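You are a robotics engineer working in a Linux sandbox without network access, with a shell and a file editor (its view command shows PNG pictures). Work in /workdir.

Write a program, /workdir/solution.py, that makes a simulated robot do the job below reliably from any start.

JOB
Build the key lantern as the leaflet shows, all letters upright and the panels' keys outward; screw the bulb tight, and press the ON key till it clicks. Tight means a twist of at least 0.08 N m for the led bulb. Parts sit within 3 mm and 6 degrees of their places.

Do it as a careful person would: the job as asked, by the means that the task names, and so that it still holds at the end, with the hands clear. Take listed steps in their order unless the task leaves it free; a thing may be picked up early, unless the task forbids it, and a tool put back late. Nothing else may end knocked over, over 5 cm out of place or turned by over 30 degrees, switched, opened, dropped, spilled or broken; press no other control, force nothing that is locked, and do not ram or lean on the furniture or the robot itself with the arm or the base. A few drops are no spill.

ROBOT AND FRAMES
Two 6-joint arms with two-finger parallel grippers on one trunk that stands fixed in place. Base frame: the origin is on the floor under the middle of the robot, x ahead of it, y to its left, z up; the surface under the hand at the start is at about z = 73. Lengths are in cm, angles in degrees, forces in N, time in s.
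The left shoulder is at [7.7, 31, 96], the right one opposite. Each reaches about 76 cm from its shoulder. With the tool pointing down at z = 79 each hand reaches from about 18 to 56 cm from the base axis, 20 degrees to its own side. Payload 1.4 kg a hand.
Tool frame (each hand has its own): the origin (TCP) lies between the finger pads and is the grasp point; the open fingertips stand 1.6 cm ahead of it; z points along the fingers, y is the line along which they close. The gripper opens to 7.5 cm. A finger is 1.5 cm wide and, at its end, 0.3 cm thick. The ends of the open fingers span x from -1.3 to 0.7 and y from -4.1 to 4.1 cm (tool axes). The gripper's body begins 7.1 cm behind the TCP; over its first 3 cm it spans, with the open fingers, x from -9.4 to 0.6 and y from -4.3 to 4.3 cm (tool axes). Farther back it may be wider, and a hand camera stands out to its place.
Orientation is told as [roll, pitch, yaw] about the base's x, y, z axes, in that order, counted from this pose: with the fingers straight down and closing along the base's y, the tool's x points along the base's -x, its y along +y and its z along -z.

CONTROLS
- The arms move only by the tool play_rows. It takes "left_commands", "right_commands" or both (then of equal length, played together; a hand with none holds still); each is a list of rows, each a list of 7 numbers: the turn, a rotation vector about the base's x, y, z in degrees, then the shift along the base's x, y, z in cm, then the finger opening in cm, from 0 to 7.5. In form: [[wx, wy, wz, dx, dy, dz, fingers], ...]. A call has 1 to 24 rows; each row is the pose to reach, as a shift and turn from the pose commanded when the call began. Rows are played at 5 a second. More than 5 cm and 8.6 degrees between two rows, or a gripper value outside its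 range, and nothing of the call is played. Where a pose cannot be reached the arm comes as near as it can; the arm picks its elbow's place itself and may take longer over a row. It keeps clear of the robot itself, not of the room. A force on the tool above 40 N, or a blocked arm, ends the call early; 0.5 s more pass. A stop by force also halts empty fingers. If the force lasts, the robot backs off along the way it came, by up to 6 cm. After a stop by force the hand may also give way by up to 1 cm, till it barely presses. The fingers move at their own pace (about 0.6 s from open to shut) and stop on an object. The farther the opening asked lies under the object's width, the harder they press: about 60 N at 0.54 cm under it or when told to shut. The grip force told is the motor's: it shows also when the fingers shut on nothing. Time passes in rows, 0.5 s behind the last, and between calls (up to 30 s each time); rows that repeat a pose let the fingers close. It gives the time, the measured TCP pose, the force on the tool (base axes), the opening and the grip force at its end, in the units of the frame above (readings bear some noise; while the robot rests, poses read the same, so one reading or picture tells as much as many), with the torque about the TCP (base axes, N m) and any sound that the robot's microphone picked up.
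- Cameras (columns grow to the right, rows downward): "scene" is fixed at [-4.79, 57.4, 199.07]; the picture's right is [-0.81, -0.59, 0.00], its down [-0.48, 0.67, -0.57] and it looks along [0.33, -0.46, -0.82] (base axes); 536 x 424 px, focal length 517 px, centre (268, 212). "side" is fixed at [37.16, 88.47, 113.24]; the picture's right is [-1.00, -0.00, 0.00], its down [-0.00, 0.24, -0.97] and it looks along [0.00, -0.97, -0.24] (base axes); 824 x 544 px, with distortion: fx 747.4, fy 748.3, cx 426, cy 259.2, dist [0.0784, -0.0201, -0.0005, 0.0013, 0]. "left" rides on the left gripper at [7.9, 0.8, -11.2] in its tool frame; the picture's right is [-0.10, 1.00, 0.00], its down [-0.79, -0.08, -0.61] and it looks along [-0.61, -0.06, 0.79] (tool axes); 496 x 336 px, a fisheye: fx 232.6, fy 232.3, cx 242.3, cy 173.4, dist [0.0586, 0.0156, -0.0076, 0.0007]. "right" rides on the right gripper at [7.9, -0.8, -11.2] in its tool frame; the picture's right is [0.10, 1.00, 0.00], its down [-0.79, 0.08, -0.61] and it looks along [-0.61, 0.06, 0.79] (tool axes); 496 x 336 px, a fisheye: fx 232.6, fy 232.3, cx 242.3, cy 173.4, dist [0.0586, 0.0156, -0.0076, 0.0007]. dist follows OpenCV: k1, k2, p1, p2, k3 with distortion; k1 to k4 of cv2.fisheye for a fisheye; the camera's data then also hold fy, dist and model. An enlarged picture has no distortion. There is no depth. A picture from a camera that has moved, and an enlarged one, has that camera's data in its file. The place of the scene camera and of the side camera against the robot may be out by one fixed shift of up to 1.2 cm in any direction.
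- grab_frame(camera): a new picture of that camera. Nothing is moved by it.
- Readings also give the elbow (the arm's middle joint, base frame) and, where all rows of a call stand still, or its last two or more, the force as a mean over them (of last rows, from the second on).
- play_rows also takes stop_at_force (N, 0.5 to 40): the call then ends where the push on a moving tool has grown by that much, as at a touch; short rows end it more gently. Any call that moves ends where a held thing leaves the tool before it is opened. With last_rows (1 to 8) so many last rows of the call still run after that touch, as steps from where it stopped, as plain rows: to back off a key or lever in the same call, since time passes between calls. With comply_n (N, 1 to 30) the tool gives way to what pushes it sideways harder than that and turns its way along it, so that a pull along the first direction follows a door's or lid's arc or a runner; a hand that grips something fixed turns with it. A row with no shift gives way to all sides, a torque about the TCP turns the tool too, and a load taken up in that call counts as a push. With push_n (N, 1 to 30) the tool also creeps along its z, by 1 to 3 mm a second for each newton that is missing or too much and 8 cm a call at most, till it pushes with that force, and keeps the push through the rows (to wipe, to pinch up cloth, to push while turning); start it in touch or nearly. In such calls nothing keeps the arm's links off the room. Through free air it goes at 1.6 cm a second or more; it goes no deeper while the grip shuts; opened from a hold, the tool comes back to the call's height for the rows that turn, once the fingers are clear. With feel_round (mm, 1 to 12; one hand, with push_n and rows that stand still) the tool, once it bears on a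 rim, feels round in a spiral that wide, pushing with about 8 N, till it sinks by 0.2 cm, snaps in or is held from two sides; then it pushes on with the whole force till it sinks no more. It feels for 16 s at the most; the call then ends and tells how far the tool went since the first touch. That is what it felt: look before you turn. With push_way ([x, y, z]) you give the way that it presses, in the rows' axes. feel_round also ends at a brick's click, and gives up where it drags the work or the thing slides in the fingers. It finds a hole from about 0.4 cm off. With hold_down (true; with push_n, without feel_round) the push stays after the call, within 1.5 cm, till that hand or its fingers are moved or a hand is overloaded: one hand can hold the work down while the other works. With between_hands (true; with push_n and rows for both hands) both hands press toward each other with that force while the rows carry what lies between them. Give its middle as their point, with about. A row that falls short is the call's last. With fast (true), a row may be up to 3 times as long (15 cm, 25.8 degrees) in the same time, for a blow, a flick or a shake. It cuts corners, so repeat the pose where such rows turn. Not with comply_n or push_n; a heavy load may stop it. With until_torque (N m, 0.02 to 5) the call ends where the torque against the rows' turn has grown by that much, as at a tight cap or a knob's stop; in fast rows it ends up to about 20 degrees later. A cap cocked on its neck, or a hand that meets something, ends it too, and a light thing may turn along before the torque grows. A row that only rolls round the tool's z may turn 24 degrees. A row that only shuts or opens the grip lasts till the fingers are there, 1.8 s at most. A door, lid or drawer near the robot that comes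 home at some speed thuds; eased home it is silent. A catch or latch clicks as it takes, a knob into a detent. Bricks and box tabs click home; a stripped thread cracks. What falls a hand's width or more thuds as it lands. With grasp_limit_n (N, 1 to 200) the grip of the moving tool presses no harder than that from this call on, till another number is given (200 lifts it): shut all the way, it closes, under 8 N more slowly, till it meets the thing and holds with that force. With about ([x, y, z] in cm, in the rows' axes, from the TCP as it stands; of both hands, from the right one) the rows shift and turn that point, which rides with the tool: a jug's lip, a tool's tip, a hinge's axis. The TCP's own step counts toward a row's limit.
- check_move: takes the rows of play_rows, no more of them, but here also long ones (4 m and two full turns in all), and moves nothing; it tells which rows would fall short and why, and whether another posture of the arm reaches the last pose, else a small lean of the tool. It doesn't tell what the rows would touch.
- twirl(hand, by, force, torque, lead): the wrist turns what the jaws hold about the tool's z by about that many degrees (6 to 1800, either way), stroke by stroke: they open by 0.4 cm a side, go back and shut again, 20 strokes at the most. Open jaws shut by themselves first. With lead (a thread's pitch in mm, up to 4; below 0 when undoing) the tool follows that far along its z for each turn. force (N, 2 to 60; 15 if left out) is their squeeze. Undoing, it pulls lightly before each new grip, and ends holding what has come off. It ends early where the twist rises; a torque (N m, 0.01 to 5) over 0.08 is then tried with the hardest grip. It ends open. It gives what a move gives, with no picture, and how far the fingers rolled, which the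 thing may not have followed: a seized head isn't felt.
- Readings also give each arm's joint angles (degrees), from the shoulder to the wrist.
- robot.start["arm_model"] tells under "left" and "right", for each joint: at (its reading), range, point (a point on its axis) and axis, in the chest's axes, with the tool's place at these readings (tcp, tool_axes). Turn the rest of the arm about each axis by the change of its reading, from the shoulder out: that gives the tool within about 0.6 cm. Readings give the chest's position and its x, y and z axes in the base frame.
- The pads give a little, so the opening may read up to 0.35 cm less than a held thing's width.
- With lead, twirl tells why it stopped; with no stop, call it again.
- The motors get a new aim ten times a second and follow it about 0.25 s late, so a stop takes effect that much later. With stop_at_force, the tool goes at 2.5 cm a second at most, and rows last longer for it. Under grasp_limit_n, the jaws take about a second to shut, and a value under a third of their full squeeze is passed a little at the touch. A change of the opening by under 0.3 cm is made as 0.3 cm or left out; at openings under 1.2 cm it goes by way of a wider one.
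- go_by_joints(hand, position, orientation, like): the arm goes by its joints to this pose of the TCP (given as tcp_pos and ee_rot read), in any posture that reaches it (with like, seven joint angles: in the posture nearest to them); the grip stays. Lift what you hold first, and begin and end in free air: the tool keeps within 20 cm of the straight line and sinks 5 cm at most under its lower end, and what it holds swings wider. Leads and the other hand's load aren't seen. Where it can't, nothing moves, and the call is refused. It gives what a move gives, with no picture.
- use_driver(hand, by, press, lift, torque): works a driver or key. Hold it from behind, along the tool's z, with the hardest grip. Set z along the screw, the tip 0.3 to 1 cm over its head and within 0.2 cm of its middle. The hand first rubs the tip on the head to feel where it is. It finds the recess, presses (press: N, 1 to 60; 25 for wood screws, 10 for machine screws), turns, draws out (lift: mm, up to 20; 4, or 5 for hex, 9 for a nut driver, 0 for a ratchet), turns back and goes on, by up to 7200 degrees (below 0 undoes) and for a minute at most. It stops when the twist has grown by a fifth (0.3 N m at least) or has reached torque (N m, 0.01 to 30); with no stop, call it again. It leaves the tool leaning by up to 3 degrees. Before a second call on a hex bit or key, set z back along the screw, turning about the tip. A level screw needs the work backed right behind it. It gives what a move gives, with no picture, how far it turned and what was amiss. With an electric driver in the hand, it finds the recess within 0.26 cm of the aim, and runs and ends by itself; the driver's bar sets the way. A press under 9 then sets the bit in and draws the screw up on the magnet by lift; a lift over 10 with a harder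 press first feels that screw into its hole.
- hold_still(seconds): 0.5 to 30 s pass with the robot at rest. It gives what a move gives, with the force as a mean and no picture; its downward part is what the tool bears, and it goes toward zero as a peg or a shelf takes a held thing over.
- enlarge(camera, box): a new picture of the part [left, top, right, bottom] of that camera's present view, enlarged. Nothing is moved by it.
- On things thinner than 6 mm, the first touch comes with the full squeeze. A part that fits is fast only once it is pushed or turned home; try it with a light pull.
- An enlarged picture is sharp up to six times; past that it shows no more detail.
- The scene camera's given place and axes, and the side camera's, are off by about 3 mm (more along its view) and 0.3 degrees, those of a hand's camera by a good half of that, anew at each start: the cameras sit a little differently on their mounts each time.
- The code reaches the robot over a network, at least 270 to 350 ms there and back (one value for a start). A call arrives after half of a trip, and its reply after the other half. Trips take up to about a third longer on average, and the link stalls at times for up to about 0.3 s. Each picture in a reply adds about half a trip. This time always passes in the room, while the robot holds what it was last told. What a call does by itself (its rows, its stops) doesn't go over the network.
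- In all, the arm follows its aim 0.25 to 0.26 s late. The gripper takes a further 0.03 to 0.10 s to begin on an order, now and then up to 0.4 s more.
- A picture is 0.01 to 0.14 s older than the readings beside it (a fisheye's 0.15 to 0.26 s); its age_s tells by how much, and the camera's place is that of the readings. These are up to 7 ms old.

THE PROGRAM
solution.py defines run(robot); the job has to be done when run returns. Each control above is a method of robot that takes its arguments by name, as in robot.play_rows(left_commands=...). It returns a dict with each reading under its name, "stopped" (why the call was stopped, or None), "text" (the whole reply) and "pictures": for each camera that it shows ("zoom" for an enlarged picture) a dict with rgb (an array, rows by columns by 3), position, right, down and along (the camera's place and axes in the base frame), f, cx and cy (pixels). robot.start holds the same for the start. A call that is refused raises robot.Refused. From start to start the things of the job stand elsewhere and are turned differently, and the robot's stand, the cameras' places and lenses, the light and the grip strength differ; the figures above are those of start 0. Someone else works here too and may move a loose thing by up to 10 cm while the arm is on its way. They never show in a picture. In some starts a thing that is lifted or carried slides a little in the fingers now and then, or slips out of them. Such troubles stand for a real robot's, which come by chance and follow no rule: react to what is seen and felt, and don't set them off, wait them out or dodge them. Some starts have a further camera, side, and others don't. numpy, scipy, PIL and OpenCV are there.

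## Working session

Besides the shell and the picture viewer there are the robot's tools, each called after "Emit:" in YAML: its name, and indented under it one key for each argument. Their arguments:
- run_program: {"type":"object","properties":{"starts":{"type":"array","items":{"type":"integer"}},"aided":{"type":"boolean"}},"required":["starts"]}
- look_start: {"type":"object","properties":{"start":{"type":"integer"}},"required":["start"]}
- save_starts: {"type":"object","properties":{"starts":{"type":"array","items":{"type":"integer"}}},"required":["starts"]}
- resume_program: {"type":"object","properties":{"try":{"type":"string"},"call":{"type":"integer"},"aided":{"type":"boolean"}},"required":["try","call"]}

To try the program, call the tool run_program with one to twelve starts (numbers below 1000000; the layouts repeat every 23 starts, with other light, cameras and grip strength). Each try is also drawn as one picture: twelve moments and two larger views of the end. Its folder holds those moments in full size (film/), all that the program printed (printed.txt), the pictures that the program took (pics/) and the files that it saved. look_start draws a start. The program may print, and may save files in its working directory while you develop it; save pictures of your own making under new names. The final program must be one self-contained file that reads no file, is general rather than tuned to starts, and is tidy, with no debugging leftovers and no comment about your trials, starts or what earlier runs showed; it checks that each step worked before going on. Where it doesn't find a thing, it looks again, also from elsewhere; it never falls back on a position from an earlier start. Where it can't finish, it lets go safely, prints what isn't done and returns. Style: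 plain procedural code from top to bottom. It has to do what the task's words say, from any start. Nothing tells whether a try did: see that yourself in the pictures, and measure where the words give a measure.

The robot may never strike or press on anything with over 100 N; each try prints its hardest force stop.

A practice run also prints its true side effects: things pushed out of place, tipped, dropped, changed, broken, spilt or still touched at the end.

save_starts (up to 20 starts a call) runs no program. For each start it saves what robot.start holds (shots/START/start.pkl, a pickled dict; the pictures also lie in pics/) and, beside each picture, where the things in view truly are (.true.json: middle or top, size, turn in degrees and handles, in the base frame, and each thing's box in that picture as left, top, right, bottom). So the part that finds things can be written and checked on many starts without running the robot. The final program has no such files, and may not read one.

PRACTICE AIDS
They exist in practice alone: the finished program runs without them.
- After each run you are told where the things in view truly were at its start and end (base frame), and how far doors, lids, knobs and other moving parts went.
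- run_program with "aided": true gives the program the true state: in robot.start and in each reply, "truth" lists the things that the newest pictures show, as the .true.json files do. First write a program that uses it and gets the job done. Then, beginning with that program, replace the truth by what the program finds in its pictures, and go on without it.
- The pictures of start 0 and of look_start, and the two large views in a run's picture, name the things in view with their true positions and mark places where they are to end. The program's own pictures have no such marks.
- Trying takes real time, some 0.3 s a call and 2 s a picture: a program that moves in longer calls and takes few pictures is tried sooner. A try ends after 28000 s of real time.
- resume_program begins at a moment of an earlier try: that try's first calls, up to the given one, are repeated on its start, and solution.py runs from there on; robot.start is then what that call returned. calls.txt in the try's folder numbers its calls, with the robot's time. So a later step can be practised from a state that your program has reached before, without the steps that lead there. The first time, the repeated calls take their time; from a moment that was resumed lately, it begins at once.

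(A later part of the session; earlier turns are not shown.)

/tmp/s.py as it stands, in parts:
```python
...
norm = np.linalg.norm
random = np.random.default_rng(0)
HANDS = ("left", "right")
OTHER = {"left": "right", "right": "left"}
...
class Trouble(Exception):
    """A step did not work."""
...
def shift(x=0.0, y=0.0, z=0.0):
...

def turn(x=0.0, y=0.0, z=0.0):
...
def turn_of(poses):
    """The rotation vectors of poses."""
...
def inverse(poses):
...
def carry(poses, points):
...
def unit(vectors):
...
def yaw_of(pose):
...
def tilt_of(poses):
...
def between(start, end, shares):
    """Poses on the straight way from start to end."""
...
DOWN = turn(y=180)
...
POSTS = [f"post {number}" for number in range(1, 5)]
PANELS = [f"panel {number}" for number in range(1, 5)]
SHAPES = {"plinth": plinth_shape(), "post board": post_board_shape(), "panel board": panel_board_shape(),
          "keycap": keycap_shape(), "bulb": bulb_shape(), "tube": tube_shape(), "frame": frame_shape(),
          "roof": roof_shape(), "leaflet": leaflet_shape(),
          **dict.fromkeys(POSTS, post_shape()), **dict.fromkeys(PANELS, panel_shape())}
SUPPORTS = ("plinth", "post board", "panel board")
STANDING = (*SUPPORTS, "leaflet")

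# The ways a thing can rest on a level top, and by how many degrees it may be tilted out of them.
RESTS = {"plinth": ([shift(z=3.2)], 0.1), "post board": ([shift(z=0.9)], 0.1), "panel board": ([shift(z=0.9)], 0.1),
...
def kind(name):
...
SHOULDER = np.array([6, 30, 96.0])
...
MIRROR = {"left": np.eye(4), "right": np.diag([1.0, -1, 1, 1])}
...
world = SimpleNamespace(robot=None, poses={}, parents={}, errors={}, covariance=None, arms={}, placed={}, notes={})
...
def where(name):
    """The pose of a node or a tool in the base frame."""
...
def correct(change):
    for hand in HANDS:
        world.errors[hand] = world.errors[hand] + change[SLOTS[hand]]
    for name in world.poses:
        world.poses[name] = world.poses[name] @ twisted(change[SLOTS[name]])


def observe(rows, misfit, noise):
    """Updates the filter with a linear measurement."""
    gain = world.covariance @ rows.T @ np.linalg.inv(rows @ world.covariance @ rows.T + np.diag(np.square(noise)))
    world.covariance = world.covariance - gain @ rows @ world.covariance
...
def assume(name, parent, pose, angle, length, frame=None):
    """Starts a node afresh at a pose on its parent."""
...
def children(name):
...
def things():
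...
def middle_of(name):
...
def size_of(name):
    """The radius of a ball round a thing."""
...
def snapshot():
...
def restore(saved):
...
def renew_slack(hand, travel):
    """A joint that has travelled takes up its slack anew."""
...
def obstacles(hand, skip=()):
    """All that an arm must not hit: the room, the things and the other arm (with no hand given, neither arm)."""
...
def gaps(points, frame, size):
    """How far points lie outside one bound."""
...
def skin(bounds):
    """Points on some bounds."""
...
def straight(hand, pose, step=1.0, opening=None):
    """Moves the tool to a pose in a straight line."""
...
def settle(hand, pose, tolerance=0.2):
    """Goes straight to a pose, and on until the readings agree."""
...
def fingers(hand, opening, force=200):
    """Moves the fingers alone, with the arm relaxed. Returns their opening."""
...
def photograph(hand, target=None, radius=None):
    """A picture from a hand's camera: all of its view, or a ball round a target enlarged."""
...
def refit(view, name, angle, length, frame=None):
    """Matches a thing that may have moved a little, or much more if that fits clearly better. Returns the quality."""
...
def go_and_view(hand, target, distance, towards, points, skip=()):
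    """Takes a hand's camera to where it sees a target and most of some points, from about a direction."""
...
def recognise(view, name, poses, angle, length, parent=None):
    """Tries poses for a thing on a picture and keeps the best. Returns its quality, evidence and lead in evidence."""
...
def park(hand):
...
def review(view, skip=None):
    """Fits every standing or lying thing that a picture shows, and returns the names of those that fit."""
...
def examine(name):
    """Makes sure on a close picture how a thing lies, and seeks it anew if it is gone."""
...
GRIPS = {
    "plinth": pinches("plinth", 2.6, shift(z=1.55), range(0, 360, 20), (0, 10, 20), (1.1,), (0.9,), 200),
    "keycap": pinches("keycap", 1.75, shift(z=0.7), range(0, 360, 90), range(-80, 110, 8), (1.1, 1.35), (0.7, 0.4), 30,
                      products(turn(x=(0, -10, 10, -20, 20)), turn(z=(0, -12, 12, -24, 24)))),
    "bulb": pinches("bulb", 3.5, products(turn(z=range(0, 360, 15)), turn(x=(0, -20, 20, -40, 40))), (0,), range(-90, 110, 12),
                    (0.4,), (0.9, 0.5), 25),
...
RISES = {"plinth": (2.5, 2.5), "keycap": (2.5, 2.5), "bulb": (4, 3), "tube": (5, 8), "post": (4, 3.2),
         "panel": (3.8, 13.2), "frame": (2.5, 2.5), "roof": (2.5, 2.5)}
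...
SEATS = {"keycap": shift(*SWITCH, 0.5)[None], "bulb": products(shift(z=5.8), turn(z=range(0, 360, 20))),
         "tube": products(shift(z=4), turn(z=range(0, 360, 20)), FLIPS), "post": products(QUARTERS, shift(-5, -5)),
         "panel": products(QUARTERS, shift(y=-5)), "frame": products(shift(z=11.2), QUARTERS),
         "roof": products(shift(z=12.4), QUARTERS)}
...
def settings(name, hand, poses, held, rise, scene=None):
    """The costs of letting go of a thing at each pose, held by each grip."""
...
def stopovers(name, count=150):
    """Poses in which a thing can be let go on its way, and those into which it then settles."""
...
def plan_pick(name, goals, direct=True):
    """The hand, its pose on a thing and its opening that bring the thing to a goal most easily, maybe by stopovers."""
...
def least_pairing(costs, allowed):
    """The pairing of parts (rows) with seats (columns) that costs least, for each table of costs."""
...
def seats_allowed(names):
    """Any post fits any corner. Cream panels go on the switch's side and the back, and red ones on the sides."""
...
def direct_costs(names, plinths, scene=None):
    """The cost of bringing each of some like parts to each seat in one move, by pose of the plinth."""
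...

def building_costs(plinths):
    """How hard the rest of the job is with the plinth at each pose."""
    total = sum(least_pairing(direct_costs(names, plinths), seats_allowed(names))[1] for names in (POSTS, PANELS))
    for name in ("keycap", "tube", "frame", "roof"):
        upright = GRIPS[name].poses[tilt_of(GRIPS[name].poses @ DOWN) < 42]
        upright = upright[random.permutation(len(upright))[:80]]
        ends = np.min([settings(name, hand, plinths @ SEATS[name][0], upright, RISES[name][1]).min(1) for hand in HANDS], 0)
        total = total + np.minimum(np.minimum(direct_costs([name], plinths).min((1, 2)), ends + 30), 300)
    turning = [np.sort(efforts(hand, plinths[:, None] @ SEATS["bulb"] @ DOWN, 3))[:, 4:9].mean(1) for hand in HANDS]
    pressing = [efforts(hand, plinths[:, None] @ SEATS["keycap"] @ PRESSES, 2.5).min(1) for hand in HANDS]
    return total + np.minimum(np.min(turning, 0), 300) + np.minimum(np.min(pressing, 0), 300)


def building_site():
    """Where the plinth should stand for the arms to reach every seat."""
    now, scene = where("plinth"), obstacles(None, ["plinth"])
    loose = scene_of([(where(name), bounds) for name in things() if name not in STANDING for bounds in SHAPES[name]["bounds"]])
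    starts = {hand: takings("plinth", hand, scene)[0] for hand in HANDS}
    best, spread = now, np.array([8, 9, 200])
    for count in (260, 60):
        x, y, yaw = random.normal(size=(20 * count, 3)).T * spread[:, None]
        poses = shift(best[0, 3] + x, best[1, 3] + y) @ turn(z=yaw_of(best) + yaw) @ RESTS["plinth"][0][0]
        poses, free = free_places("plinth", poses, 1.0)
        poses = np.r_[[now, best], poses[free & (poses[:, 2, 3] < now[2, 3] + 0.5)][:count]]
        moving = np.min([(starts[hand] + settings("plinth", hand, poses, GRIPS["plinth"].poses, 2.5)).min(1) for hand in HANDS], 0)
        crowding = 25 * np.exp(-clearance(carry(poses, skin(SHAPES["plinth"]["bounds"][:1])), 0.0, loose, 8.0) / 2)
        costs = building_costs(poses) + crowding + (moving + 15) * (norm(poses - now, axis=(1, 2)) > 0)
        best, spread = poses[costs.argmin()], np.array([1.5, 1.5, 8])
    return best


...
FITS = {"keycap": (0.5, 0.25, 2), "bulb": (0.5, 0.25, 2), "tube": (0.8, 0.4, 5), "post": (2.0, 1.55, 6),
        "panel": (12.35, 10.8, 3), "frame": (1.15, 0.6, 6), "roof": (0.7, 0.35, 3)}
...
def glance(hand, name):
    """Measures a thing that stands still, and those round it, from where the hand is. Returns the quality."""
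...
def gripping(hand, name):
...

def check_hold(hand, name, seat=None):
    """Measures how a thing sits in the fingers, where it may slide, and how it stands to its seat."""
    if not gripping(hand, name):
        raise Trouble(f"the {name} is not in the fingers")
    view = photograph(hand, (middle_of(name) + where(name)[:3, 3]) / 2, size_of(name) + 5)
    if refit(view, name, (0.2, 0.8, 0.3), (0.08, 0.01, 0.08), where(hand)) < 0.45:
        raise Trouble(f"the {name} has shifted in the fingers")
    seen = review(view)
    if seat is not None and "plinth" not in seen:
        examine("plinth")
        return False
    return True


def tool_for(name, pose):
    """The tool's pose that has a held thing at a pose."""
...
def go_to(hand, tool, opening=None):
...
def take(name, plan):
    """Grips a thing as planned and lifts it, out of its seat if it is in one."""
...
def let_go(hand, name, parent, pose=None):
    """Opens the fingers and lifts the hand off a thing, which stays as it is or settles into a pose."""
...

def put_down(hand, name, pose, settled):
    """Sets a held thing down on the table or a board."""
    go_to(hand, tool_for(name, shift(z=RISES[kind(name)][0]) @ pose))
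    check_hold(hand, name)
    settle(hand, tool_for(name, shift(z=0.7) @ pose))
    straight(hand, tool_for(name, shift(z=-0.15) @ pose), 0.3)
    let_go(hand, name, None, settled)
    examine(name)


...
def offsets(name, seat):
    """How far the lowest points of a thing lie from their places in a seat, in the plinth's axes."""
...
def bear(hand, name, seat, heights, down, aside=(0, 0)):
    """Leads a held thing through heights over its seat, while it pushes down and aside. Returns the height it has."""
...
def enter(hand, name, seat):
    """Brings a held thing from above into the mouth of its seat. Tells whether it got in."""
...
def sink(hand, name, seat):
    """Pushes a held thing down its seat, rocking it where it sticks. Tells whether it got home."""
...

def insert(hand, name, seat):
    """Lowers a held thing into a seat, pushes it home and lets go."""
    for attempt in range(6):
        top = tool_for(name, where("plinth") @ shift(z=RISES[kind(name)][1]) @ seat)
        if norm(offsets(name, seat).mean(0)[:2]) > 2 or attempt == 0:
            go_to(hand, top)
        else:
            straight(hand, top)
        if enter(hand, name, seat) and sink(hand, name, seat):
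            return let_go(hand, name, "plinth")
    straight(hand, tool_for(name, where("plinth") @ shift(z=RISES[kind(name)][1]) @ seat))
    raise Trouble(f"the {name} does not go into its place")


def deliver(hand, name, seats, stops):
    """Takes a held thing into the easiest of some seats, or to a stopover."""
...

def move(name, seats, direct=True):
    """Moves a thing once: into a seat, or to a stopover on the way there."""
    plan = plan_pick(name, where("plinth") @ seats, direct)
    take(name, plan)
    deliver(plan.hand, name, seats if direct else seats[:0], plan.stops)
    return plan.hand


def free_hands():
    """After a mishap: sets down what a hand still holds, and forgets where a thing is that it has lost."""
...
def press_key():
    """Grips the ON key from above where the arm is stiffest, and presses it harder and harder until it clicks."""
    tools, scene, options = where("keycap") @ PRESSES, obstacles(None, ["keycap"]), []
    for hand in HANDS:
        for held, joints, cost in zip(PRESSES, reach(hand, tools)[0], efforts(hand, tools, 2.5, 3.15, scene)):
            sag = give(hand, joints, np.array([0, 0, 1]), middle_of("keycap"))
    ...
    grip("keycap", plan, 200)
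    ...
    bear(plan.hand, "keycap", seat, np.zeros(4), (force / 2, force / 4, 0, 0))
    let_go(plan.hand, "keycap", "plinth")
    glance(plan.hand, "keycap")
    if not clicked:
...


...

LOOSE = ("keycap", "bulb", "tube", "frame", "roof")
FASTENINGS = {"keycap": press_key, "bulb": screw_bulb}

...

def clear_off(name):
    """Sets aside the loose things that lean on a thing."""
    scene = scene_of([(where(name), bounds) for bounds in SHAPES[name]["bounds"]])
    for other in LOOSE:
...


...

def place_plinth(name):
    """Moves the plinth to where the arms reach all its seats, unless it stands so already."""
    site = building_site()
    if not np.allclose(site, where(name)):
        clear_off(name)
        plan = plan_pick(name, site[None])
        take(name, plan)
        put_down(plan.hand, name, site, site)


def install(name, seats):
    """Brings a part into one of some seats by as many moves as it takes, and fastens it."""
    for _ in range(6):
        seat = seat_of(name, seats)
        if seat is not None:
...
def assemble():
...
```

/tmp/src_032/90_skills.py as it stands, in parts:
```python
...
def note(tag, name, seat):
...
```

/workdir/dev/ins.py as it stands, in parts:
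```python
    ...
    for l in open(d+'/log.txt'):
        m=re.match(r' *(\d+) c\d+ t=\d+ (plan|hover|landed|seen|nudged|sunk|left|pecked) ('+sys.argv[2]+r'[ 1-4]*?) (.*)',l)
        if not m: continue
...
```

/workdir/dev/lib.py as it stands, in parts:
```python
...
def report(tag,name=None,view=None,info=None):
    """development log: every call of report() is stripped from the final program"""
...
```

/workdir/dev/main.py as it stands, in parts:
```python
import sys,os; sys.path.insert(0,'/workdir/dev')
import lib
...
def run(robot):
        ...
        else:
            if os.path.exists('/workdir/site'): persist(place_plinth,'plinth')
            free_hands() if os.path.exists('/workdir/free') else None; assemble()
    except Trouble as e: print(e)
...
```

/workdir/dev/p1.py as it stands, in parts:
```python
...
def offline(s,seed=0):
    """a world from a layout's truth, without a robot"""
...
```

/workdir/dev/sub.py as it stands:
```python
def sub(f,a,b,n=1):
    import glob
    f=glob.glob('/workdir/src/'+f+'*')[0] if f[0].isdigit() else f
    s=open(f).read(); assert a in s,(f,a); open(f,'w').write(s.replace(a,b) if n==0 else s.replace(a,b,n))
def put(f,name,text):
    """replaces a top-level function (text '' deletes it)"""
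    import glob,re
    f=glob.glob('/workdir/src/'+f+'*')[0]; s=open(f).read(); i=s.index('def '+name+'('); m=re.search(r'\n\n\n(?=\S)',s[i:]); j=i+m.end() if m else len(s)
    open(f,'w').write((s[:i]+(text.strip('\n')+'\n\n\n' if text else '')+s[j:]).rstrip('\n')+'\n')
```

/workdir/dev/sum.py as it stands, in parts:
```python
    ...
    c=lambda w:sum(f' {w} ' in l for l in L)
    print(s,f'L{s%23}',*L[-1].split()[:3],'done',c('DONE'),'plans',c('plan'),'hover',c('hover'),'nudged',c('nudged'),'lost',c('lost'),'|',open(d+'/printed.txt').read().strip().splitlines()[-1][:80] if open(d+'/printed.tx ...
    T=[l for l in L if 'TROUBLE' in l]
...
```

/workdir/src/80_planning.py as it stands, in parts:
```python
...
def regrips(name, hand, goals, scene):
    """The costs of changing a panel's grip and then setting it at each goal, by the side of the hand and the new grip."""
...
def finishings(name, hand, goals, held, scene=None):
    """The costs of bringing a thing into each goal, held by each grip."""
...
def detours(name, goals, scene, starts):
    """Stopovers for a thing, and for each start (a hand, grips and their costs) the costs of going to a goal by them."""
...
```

```bash
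cd /workdir/dev; cat > /tmp/ed2.py <<'E'
import sys; sys.path.insert(0,'/workdir/dev')
from sub import *
sub('80','''def building_costs(plinths):
    """How hard the rest of the job is with the plinth at each pose."""
    total = sum(least_pairing(direct_costs(names, plinths), seats_allowed(names))[1] for names in (POSTS, PANELS))
''','''def building_costs(plinths, scene):
    """How hard the rest of the job is with the plinth at each pose."""
    total = least_pairing(direct_costs(POSTS, plinths), seats_allowed(POSTS))[1]
    total = total + least_pairing(direct_costs(PANELS, plinths, scene), seats_allowed(PANELS))[1]
''')
sub('80','''    for count in (260, 60):
''','''    for count, racks in ((260, None), (50, obstacles(None, ["plinth", *LOOSE, *POSTS]))):
''')
sub('80','building_costs(poses) +','building_costs(poses, racks) +')
sub('20','''STANDING = (*SUPPORTS, "leaflet")
''','''STANDING = (*SUPPORTS, "leaflet")
LOOSE = ("keycap", "bulb", "tube", "frame", "roof")
''')
sub('95','''LOOSE = ("keycap", "bulb", "tube", "frame", "roof")
''','')

put('90','check_hold','''def check_hold(hand, name):
    """Measures how a thing sits in the fingers, where it may slide. Tells whether it and the plinth were made out."""
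    if not gripping(hand, name):
        raise Trouble(f"the {name} is not in the fingers")
    view = photograph(hand, (middle_of(name) + where(name)[:3, 3]) / 2, size_of(name) + 5)
    quality = refit(view, name, (0.2, 0.8, 0.3), (0.08, 0.01, 0.08), where(hand))
    return "plinth" in review(view) and quality > 0.45


def second_look(hand, name):
    """Measures with the other hand's camera how a thing that hangs over the plinth sits in the fingers."""
    other, target, side = OTHER[hand], middle_of(name) - (0, 0, 0.4 * size_of(name)), where(hand)[:3, 1]
    home = unit((MIRROR[other][:3, :3] @ SHOULDER - target) * (1, 1, 0))
    points = carry(where(name), skin(SHAPES[name]["bounds"]))
    check_hold(hand, name)
    try:
        go_and_view(other, target, 19 + size_of(name), unit(np.sign(side @ home) * side + home) + (0, 0, 0.8), points, [name])
    except Trouble:
        report("no second look", name)
        return
    view = photograph(other, target, 7 + size_of(name))
    found, saved = "plinth" in review(view), snapshot()
    swings = where(hand) @ shift(z=0.5) @ turn(y=range(-45, 46, 15)) @ shift(z=-0.5) @ world.poses[name]
    angle, length = (7, 0.3) if name == "bulb" else ((1.5, 6, 2.5), (0.45, 0.1, 0.45))
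    result = recognise(view, name, swings, angle, length, hand)
    change = world.poses[name] @ inverse(saved[0][name])
    report("second", name, view, [*result, *change[:3, 3], *turn_of(change)])
    if result[0] < 0.55 or not found:
        restore(saved)
    park(other)
    if not found:
        raise Trouble("the plinth is not as it was")
''')
put('90','grip','''def close_on(name, plan, force):
    """Closes the fingers on a thing, which turns into line with them."""
    hand = plan.hand
    fingers(hand, 0, force)
    off = inverse(where(name) @ plan.held) @ where(hand)
    report("closed", name, None, [world.arms[hand].width, *off[:3, 3], *turn_of(off)])
    if not gripping(hand, name):
        fingers(hand, plan.opening)
        straight(hand, shift(z=RISES[kind(name)][0]) @ where(hand))
        raise Trouble(f"the fingers missed the {name}")
    world.notes["origin"] = world.parents[name], world.poses[name]
    held = plan.held @ shift(off[0, 3], 0, off[2, 3]) @ turn(y=turn_of(off)[1])
    assume(name, hand, inverse(held), (0.7, 2, 1.5), (0.15, 0.05, 0.15), where(hand))


def grip(name, plan, force):
    """Comes down over a thing as planned and grips it."""
    hand, lift = plan.hand, RISES[kind(name)][0]
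    go_to(hand, shift(z=lift) @ where(name) @ plan.tool, plan.opening)
    for height in (0.6 * lift, 0):
        before = where(name)
        if glance(hand, name) < 0.5 or name != "bulb" and norm(turn_of(inverse(before) @ where(name))[:2 + (name != "tube")]) > 8:
            raise Trouble(f"the {name} is not as it was")
        settle(hand, shift(z=height) @ where(name) @ plan.tool)
    close_on(name, plan, force)
''')
put('90','let_go','''def let_go(hand, name, parent, pose, angle, length):
    """Opens the fingers and lifts the hand off a thing, which settles into about a pose on a parent."""
    grips = GRIPS[kind(name)]
    fingers(hand, grips.width + 2 * grips.gaps[-1])
    assume(name, parent, pose, angle, length)
    straight(hand, shift(z=RISES[kind(name)][0]) @ where(hand))
''')
put('90','put_down','''def lower(hand, name, pose):
    """Brings a held thing down until it stands at a pose."""
    go_to(hand, tool_for(name, shift(z=RISES[kind(name)][0]) @ pose))
    check_hold(hand, name)
    settle(hand, tool_for(name, shift(z=0.7) @ pose))
    straight(hand, tool_for(name, shift(z=-0.15) @ pose), 0.3)


def put_down(hand, name, pose, settled, parent=None):
    """Sets a held thing down and looks how it has come to rest."""
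    lower(hand, name, where(parent) @ pose)
    let_go(hand, name, parent, settled, (0.1, 0.1, 2) if name == "plinth" else 4, (0.3, 0.3, 0.05))
    examine(name)


def regrip(hand, name, held):
    """Stands a panel on the table, lets the loosened fingers turn to another grip while they steady it, and lifts it."""
    poses, turning = stopovers(name, 300)[0], between(inverse(world.poses[name]), held, np.linspace(0, 1, 4))
    costs = settings(name, hand, poses, turning, RISES["panel"][0], obstacles(None, [name])).sum(1)
    if not np.isfinite(costs).any():
        raise Trouble(f"no place to change the grip on the {name}")
    pose = poses[costs.argmin()]
    report("regrip", name, None, [*pose[:3, 3], yaw_of(pose), costs.min(), *tilt_of(turning[[0, -1]] @ DOWN)])
    lower(hand, name, pose)
    fingers(hand, 1.3)
    assume(name, None, shift(*where(name)[:2, 3], pose[2, 3]) @ turn(z=yaw_of(where(name))), 1, 0.2)
    straight(hand, where(name) @ held)
    close_on(name, SimpleNamespace(hand=hand, held=held, opening=2), GRIPS["panel"].force)
    straight(hand, shift(z=RISES["panel"][0]) @ where(hand))
    check_hold(hand, name)
''')
put('90','enter','''def enter(hand, name, seat, stray):
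    """Brings a held thing from above into the mouth of its seat, aiming a little astray. Tells whether it got in."""
    first, guided, _ = FITS[kind(name)]
    aim = shift(*random.normal(size=2) * stray) @ seat
    for height in (0.8, 0.5):
        if not check_hold(hand, name) and not stray:
            return False
        settle(hand, tool_for(name, where("plinth") @ shift(z=first + height) @ aim), 0.12)
    note("hover", name, seat)
    heights = np.r_[np.linspace(first + 0.35, guided - 0.2, 5 + int(4 * (first - guided))), np.full(3, guided - 0.2)]
    height = bear(hand, name, aim, heights, np.r_[np.zeros(len(heights) - 4), 0.3, 0.7, 1, 1])
    note("landed", name, seat)
    for tries in range(3):
        renew_slack(hand, np.full(6, 6))
        check_hold(hand, name)
        off = offsets(name, seat)
        note("seen", name, seat)
        if height < guided - 0.2 or off[:, 2].max() < guided:
            return norm(off[:, :2], axis=1).max() < 0.8
        if tries == 2 or height > guided + 1.1:
            return False
        nudges = np.outer((0.4, 0.7, 1, 1.3, 1.6, 1.8, 1, 0, 0), -unit(off.mean(0)[:2]))
        height = bear(hand, name, seat, np.full(len(nudges), guided - 0.2), 1.0, nudges)
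        note("nudged", name, seat)
''')
put('90','insert','''def insert(hand, name, seat):
    """Lowers a held thing into a seat, pushes it home and lets go."""
    top = shift(z=RISES[kind(name)][1]) @ seat
    go_to(hand, tool_for(name, where("plinth") @ top))
    for attempt in range(6):
        if attempt % 2 or attempt == 0 and name in ("bulb", *PANELS):
            second_look(hand, name)
        try:
            if enter(hand, name, seat, 0.03 * attempt) and sink(hand, name, seat):
                return let_go(hand, name, "plinth", seat, 0.7, 0.08)
        finally:
            if name in children(hand) and gripping(hand, name):
                straight(hand, shift(z=RISES[kind(name)][1] - offsets(name, seat)[:, 2].min()) @ where(hand))
    raise Trouble(f"the {name} does not go into its place")
''')
put('90','deliver','''def deliver(hand, name, seats, direct):
    """Takes a held thing into the easiest of some seats, or to a stopover on the way there."""
    held, goals, scene = inverse(world.poses[name])[None], where("plinth") @ seats, obstacles(None, [name])
    costs = finishings(name, hand, goals, held, scene)[:, 0] + (0 if direct else np.inf)
    report("onward", name, None, costs.min().round())
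    if costs.min() > 60 and name not in PANELS:
        poses, settled, (totals,) = detours(name, goals, scene, [(hand, held, 0)])
        if totals.min(initial=np.inf) < costs.min():
            report("stopover", name, None, [*poses[totals.argmin(), :3, 3], totals.min()])
            return put_down(hand, name, poses[totals.argmin()], settled[totals.argmin()])
    if not np.isfinite(costs.min()):
        raise Trouble(f"the {hand} hand finds no place for the {name}")
    if name in PANELS:
        changes = regrips(name, hand, goals, scene)[int(held[0, 1, 1] > 0), costs.argmin()]
        if np.isclose(changes.min(), costs.min()):
            regrip(hand, name, GRIPS["panel"].poses[changes.argmin()])
    insert(hand, name, seats[costs.argmin()])
''')
put('90','move','''def move(name, seats, direct=True):
    """Moves a thing once: into a seat, or to a stopover on the way there. Returns the hand that did it."""
    if world.parents[name] not in HANDS:
        take(name, plan_pick(name, where("plinth") @ seats, direct))
    hand = world.parents[name]
    deliver(hand, name, seats, direct)
    return hand
''')
put('90','free_hands','''def put_back(hand, name):
    """Sets a held thing down where it was taken."""
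    parent, pose = world.notes["origin"]
    put_down(hand, name, pose, pose, parent)
''')
sub('90','''    let_go(plan.hand, "keycap", "plinth")
''','''    let_go(plan.hand, "keycap", "plinth", seat @ shift(z=-0.05), 0.7, 0.1)
''')

put('95','persist','''def recover(name):
    """After a mishap: looks for what a hand has lost, puts a loose thing back, and looks anew at the step's things."""
    for hand in HANDS:
        for held in children(hand):
            if not gripping(hand, held):
                assume(held, *world.notes["origin"], 2, 0.2)
                examine(held)
            elif held in LOOSE:
                put_back(hand, held)
    for thing in {"plinth", name}:
        if world.parents.get(thing) not in HANDS:
            examine(thing)


def persist(step, name, *arguments):
    """Tries a step until it has worked, and recovers from each mishap."""
    patience, mishap = 8, False
    while True:
        try:
            if mishap:
                patience -= 3
                recover(name)
                patience += 2
            return step(name, *arguments)
        except Trouble as trouble:
            report("TROUBLE", name, None, str(trouble))
            if patience < 3:
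                raise
            mishap = True
''')
put('95','place_plinth','''def place_plinth(name):
    """Moves the plinth to where the arms reach all its seats, unless it stands so already."""
    for _ in range(3):
        if world.parents[name] not in HANDS:
            world.notes["site"] = building_site()
            if np.allclose(world.notes["site"], where(name)):
                return
            clear_off(name)
            take(name, plan_pick(name, world.notes["site"][None]))
        site = world.notes["site"]
        put_down(world.parents[name], name, site, site)
        if norm(where(name)[:2, 3] - site[:2, 3]) < 1.5 and abs(yaw_of(inverse(site) @ where(name))) < 8:
            return
''')
sub('95','''        clear_off(name)
        hand = move(name, seats)
''','''        if world.parents[name] not in HANDS:
            clear_off(name)
        hand = move(name, seats)
''')
sub('95','''    for hand in HANDS:
        park(hand)
''','''    for hand in HANDS:
        try:
            for name in children(hand):
                if gripping(hand, name):
                    put_back(hand, name)
            park(hand)
        except Trouble as trouble:
            print(f"The {hand} hand is not clear: {trouble}.")
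''')
sub('main.py',"free_hands() if os.path.exists('/workdir/free') else None; assemble()","assemble()")
E
python3 /tmp/ed2.py; python3 build.py /tmp/s.py; cat > p6.py <<'E'
from p1 import *
import lib
out=[]
lib.report=lambda *a:out.append((a[0],a[1],a[3] if len(a)>3 else None))
for s in map(int,sys.argv[1:]):
    offline(s); world.notes['red']=PANELS[1:3]; out.clear(); t=time.process_time()
    site=building_site(); line='%2d site %s %.0fs |'%(s,np.array(out[-1][2]).round(),time.process_time()-t)
    try: plan_pick('plinth',site[None]); line+=' pl %s'%out[-1][2][1]
    except Trouble: line+=' pl NO'
    world.poses['plinth']=site
    for names in (['keycap'],['bulb'],['tube'],POSTS,PANELS,['frame'],['roof']):
        seats=SEATS[kind(names[0])]; line+=' | '+names[0][:2]
        if len(names)>1: order=least_pairing(direct_costs(names,where('plinth')[None])[0],seats_allowed(names))[0]
        for row,n in enumerate(names):
            st=seats[[order[row]]] if len(names)>1 else seats
            try: plan_pick(n,site@st); line+=' %s%d'%(out[-1][2][0][0],out[-1][2][1])
            except Trouble: line+=' NO'
            assume(n,'plinth',st[0],.1,.1)
    print(line,'%.0fs'%(time.process_time()-t),flush=True)
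E
(python3 p6.py 0 1 2 3 4 5 6 7 8 9 10 11 > /tmp/a.txt 2>&1 & python3 p6.py 12 13 14 15 16 17 18 19 20 21 22 > /tmp/b.txt 2>&1; wait); cat /tmp/a.txt /tmp/b.txt
```

```text
unused hand_over
unused in second_look {'change'}
unused in persist {'trouble'}
undefined set() lines 2068 long 11
 0 site [ 44.  -7. -93. 292. 545.] 4s | pl 3 | ke r58 | bu r38 | tu l15 | po r12 r12 r13 r14 | pa l68 r26 l33 l36 | fr r13 | ro r7 5s
 1 site [  42.   -8.   86.  345. 1132.] 3s | pl 7 | ke r26 | bu l37 | tu l21 | po r14 r15 r16 r17 | pa l66 l33 l51 l50 | fr r10 | ro r12 5s
 2 site [ 37.  -0.   1. 216. 840.] 3s | pl 7 | ke r129 | bu l99 | tu l10 | po r12 r9 r9 r9 | pa l35 l19 l21 l18 | fr r17 | ro r7 7s
 3 site [ 37.  -6.  80. 180. 489.] 4s | pl 3 | ke r114 | bu l22 | tu l5 | po r9 r9 r10 r10 | pa l13 l16 l18 l34 | fr r7 | ro r5 8s
 4 site [ 36.   1.  92. 197. 855.] 3s | pl 14 | ke r129 | bu l62 | tu l10 | po r11 r9 r9 r8 | pa l16 l20 l14 l22 | fr r9 | ro r9 6s
 5 site [ 42.  -6.   4. 282. 870.] 3s | pl 7 | ke r26 | bu r128 | tu l110 | po r10 r11 r12 r12 | pa l19 l16 l41 l60 | fr r14 | ro r8 7s
 6 site [  42.   -8.   92.  339. 1146.] 3s | pl 9 | ke r41 | bu r23 | tu l80 | po r16 r16 r16 r16 | pa l39 l21 l63 l41 | fr r18 | ro r9 5s
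 7 site [ 36.  -1.  89. 225. 852.] 3s | pl 7 | ke NO | bu l39 | tu l7 | po r9 r9 r10 r9 | pa l17 l13 l39 l41 | fr r15 | ro r8 6s
 8 site [ 42.  -1.   9. 284. 629.] 3s | pl 4 | ke r20 | bu r32 | tu l17 | po r16 r13 r13 r13 | pa l23 l39 l30 l62 | fr r18 | ro r9 4s
 9 site [ 33. -11.  83. 200. 490.] 4s | pl 3 | ke r44 | bu r23 | tu r12 | po r5 r6 r8 r10 | pa r13 r14 l29 l41 | fr r13 | ro r5 5s
10 site [ 40.  -1.  90. 290. 623.] 3s | pl 7 | ke r43 | bu l49 | tu l13 | po r14 r15 r16 r16 | pa l19 l25 l26 l66 | fr r9 | ro r10 4s
11 site [ 39.  -1.  83. 303. 872.] 3s | pl 7 | ke r31 | bu l138 | tu l11 | po r14 r15 r16 r16 | pa l35 l16 l35 l69 | fr r10 | ro r11 5s
12 site [  39.   -1.  -96.  210. 1172.] 4s | pl 6 | ke r85 | bu NO | tu l8 | po r10 r9 r13 r10 | pa l16 l15 l20 l35 | fr r10 | ro r8 8s
13 site [ 41.  -5.  -2. 229. 516.] 3s | pl 5 | ke r80 | bu NO | tu l16 | po r10 r11 r14 r15 | pa l18 l13 l36 l30 | fr r12 | ro r8 8s
14 site [ 38.   2.   1. 193. 580.] 3s | pl 9 | ke r246 | bu l20 | tu l6 | po r13 r8 r9 r8 | pa l14 l20 l18 l28 | fr r14 | ro r7 6s
15 site [ 37.  -5.   7. 284. 861.] 3s | pl 5 | ke r64 | bu l22 | tu NO | po r12 r12 r13 r14 | pa r22 l30 l20 l56 | fr r6 | ro r7 5s
16 site [ 36.  -0.  91. 179. 840.] 3s | pl 5 | ke r138 | bu l56 | tu l6 | po r9 r8 r11 r9 | pa l14 l16 l19 l25 | fr r7 | ro r7 6s
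17 site [ 36.   0.   8. 204. 525.] 4s | pl 3 | ke r90 | bu l21 | tu l7 | po r7 r8 r9 r10 | pa l13 l13 l33 l41 | fr r13 | ro r6 8s
18 site [ 36.   4.  93. 223. 836.] 3s | pl 10 | ke r173 | bu l23 | tu l6 | po r13 r8 r9 r8 | pa l25 l29 l14 l29 | fr r17 | ro r9 7s
19 site [ 40.  -7. -88. 236. 748.] 3s | pl 3 | ke r91 | bu l59 | tu l15 | po r7 r9 r11 r12 | pa l15 r20 l48 l50 | fr r5 | ro r6 7s
20 site [  43.    5.    6.  208. 1057.] 4s | pl 11 | ke r16 | bu l47 | tu l9 | po r10 r10 r16 r11 | pa l26 l17 l22 l37 | fr r7 | ro r9 5s
21 site [  35.    6. -105.  167.  221.] 4s | pl 3 | ke r17 | bu l22 | tu l4 | po r12 r8 r7 r8 | pa l17 l11 l28 l25 | fr r9 | ro r11 6s
22 site [  42.   -8.   82.  405. 1471.] 3s | pl 9 | ke r70 | bu l120 | tu l15 | po r14 r14 r15 r15 | pa l36 l49 l38 l116 | fr r18 | ro r9 5s
```

```bash
cd /workdir/dev; python3 - <<'E'
from sub import *
put('40','hand_over','')
sub('90','''    change = world.poses[name] @ inverse(saved[0][name])
    report("second", name, view, [*result, *change[:3, 3], *turn_of(change)])
''','''    report("second", name, view, [*result, *(world.poses[name] @ inverse(saved[0][name]))[:3, 3], *turn_of(world.poses[name] @ inverse(saved[0][name]))])
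''')
sub('95','''        except Trouble as trouble:
            report("TROUBLE", name, None, str(trouble))
''','''        except Trouble:
            report("TROUBLE", name, None, str(sys.exc_info()[1]))
''')
sub('sum.py',"'lost',c('lost')","'2nd',c('second'),'regrip',c('regrip')")
sub('ins.py',"(plan|hover|landed|seen|nudged|sunk|left|pecked)","(plan|hover|landed|seen|nudged|sunk|left)")
E
python3 build.py /tmp/s.py; cp main.py ../solution.py; rm -f ../site ../free
```

```text
undefined set() lines 2059 long 11
```

Emit:
run_program:
  starts: [138,139,142,143]
  aided: true

```text
start 138: the program ran to its end; ended at 1136 s after 608 calls; force stops 0; side effects: none; picture: runs/033_start138/film.png
truly, at the start (base frame, cm): lantern plinth middle [46.4, -10.2, 75.7], turned -80.0 degrees; frosted tube middle [57.2, 3.9, 77.9], turned 136.0 degrees; corner post middle [61.0, -36.8, 81.1], turned 82.0 degrees; corner post middle [60.2, -42.3, 81.1], turned -8.0 degrees; corner post middle [59.4, -47.9, 81.1], turned 82.0 degrees; corner post middle [58.6, -53.4, 81.1], turned 172.0 degrees; cream key panel middle [40.1, 20.3, 79.4], turned -92.0 degrees; red key panel middle [45.5, 20.1, 79.4], turned -92.0 degrees; cream key panel middle [56.3, 19.7, 79.4], turned -92.0 degrees; red key panel middle [50.9, 19.9, 79.4], turned -92.0 degrees; top frame middle [44.1, -36.0, 74.5], turned 111.0 degrees; lantern roof middle [43.6, -55.0, 75.5], turned -84.0 degrees; led bulb middle [40.6, 3.5, 75.2], turned -79.0 degrees; red keycap middle [60.5, -33.1, 74.6], turned 11.0 degrees; post board middle [51.2, -43.9, 74.5], turned -98.0 degrees; panel board middle [48.7, 15.0, 74.9], turned -92.0 degrees
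truly, at the end (base frame, cm): lantern plinth middle [41.0, -8.3, 75.7], turned 81.0 degrees; frosted tube middle [39.4, -8.1, 80.2], turned 147.0 degrees; corner post middle [43.5, -13.8, 81.4], turned 81.0 degrees; corner post middle [33.6, -12.2, 81.3], turned -9.0 degrees; corner post middle [45.1, -3.9, 81.4], turned 171.0 degrees; corner post middle [35.2, -2.3, 81.4], turned -99.0 degrees; cream key panel middle [44.8, -8.9, 81.7], turned 81.0 degrees; red key panel middle [38.5, -13.5, 81.7], turned -9.0 degrees; cream key panel middle [33.9, -7.2, 81.7], turned -99.0 degrees; red key panel middle [40.2, -2.6, 81.7], turned 171.0 degrees; top frame middle [39.4, -8.1, 88.0], turned 171.0 degrees; lantern roof middle [39.4, -8.1, 89.6], turned 171.0 degrees; led bulb middle [39.4, -8.1, 79.9], turned 32.0 degrees; red keycap middle [47.8, -9.4, 77.4], turned 82.0 degrees; post board middle [51.2, -44.0, 74.5], turned -98.0 degrees
cpu 112 placed 13

start 139: the program ran to its end; ended at 1178 s after 620 calls; force stops 0; side effects: none; picture: runs/033_start139/film.png
truly, at the start (base frame, cm): lantern plinth middle [47.7, -7.4, 75.7], turned -85.0 degrees; frosted tube middle [54.3, 3.5, 77.1], turned 62.0 degrees; corner post middle [60.9, -29.0, 81.1], turned 96.0 degrees; corner post middle [61.4, -34.6, 81.1], turned 6.0 degrees; corner post middle [62.0, -40.2, 81.1], turned 96.0 degrees; corner post middle [62.6, -45.7, 81.1], turned -174.0 degrees; cream key panel middle [43.0, 26.1, 79.4], turned -88.0 degrees; red key panel middle [48.4, 26.3, 79.4], turned -88.0 degrees; cream key panel middle [59.2, 26.7, 79.4], turned -88.0 degrees; red key panel middle [53.8, 26.5, 79.4], turned -88.0 degrees; top frame middle [51.3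, -26.9, 74.5], turned 11.0 degrees; lantern roof middle [41.9, -52.4, 75.4], turned 42.0 degrees; led bulb middle [34.4, 35.2, 74.4], turned -140.0 degrees; red keycap middle [36.8, -31.7, 73.7], turned 35.0 degrees; post board middle [53.1, -38.3, 74.5], turned -84.0 degrees; panel board middle [52.0, 21.4, 74.9], turned -88.0 degrees
truly, at the end (base frame, cm): lantern plinth middle [43.8, -3.7, 75.7], turned 1.0 degrees; frosted tube middle [43.8, -2.2, 80.2], turned -24.0 degrees; corner post middle [48.8, -7.1, 81.4], turned 90.0 degrees; corner post middle [38.8, -7.2, 81.3], turned 1.0 degrees; corner post middle [48.7, 3.0, 81.4], turned -179.0 degrees; corner post middle [38.7, 2.9, 81.3], turned -90.0 degrees; cream key panel middle [43.7, 3.4, 81.7], turned -179.0 degrees; red key panel middle [38.3, -2.1, 81.7], turned -89.0 degrees; cream key panel middle [43.8, -7.6, 81.7], turned 0.0 degrees; red key panel middle [49.3, -2.0, 81.7], turned 91.0 degrees; top frame middle [43.7, -2.1, 88.0], turned 91.0 degrees; lantern roof middle [43.8, -2.2, 89.6], turned -179.0 degrees; led bulb middle [43.8, -2.1, 79.9], turned -12.0 degrees; red keycap middle [43.9, -10.6, 77.4], turned 0.0 degrees; post board middle [53.1, -38.3, 74.5], turned -84.0 degrees
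cpu 110 placed 13

start 142: the program ran to its end; ended at 1153 s after 622 calls; force stops 0; side effects: none; picture: runs/033_start142/film.png
truly, at the start (base frame, cm): lantern plinth middle [49.7, 2.5, 75.7], turned -128.0 degrees; frosted tube middle [55.3, 23.6, 77.9], turned -146.0 degrees; corner post middle [53.5, -20.6, 81.1], turned 90.0 degrees; corner post middle [53.5, -26.2, 81.1], turned 0.0 degrees; corner post middle [53.5, -31.8, 81.1], turned 90.0 degrees; corner post middle [53.5, -37.4, 81.1], turned 180.0 degrees; cream key panel middle [36.0, 33.0, 79.4], turned -90.0 degrees; red key panel middle [41.4, 33.0, 79.4], turned -90.0 degrees; cream key panel middle [52.2, 33.0, 79.4], turned -90.0 degrees; red key panel middle [46.8, 33.0, 79.4], turned -90.0 degrees; top frame middle [33.7, -18.7, 74.3], turned -20.0 degrees; lantern roof middle [31.0, -39.4, 75.3], turned 52.0 degrees; led bulb middle [30.7, 42.0, 74.4], turned 127.0 degrees; red keycap middle [57.2, -42.5, 74.0], turned -65.0 degrees; post board middle [44.8, -29.0, 74.5], turned -90.0 degrees; panel board middle [44.8, 28.0, 74.9], turned -90.0 degrees
truly, at the end (base frame, cm): lantern plinth middle [37.9, 2.2, 75.7], turned 172.0 degrees; frosted tube middle [37.7, 0.6, 80.2], turned 16.0 degrees; corner post middle [43.3, 4.9, 81.4], turned 173.0 degrees; corner post middle [32.0, -3.6, 81.3], turned -8.0 degrees; corner post middle [41.9, -5.0, 81.3], turned 82.0 degrees; corner post middle [33.4, 6.3, 81.3], turned -98.0 degrees; cream key panel middle [36.9, -4.8, 81.7], turned -8.0 degrees; red key panel middle [43.1, -0.2, 81.7], turned 82.0 degrees; cream key panel middle [38.4, 6.0, 81.7], turned 172.0 degrees; red key panel middle [32.2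, 1.4, 81.7], turned -98.0 degrees; top frame middle [37.7, 0.6, 88.0], turned -8.0 degrees; lantern roof middle [37.6, 0.6, 89.6], turned 82.0 degrees; led bulb middle [6.8, 20.8, 5.9], turned -44.0 degrees; red keycap middle [38.9, 9.0, 77.4], turned 173.0 degrees; panel board middle [44.8, 28.0, 74.9], turned -90.0 degrees; post board middle [44.8, -29.0, 74.5], turned -90.0 degrees
cpu 108 placed 13

start 143: the program ran to its end; ended at 614 s after 270 calls; force stops 0; side effects: none; picture: runs/033_start143/film.png
truly, at the start (base frame, cm): lantern plinth middle [52.7, -10.7, 75.7], turned -149.0 degrees; frosted tube middle [64.3, 7.4, 77.2], turned 39.0 degrees; corner post middle [58.1, -34.0, 81.1], turned 86.0 degrees; corner post middle [57.6, -39.6, 81.1], turned -4.0 degrees; corner post middle [57.2, -45.2, 81.1], turned 86.0 degrees; corner post middle [56.8, -50.8, 81.1], turned 176.0 degrees; cream key panel middle [40.3, 24.4, 79.4], turned -96.0 degrees; red key panel middle [45.7, 23.8, 79.4], turned -96.0 degrees; cream key panel middle [56.4, 22.6, 79.4], turned -96.0 degrees; red key panel middle [51.1, 23.2, 79.4], turned -96.0 degrees; top frame middle [48.3, -34.9, 74.5], turned -100.0 degrees; lantern roof middle [38.3, -52.0, 75.5], turned -32.0 degrees; led bulb middle [35.6, 5.2, 74.4], turned -68.0 degrees; red keycap middle [50.1, -52.0, 74.6], turned 7.0 degrees; post board middle [48.7, -41.7, 74.5], turned -94.0 degrees; panel board middle [48.5, 18.4, 74.9], turned -96.0 degrees
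truly, at the end (base frame, cm): lantern plinth middle [41.5, -7.2, 75.7], turned 82.0 degrees; frosted tube middle [64.3, 7.4, 77.2], turned 39.0 degrees; corner post middle [58.1, -34.0, 81.1], turned 86.0 degrees; corner post middle [57.6, -39.6, 81.1], turned -4.0 degrees; corner post middle [57.2, -45.2, 81.1], turned 86.0 degrees; corner post middle [56.8, -50.8, 81.1], turned 176.0 degrees; cream key panel middle [40.3, 24.4, 79.4], turned -96.0 degrees; red key panel middle [45.7, 23.8, 79.4], turned -96.0 degrees; cream key panel middle [56.4, 22.6, 79.4], turned -96.0 degrees; red key panel middle [51.1, 23.2, 79.4], turned -96.0 degrees; top frame middle [48.3, -34.9, 74.5], turned -100.0 degrees; lantern roof middle [38.3, -52.0, 75.5], turned -32.0 degrees; led bulb middle [39.9, -6.9, 79.9], turned -121.0 degrees; red keycap middle [48.3, -8.1, 77.4], turned 82.0 degrees; post board middle [48.7, -41.7, 74.5], turned -94.0 degrees
no way to bring the tube to its place
cpu 73 placed 2
```

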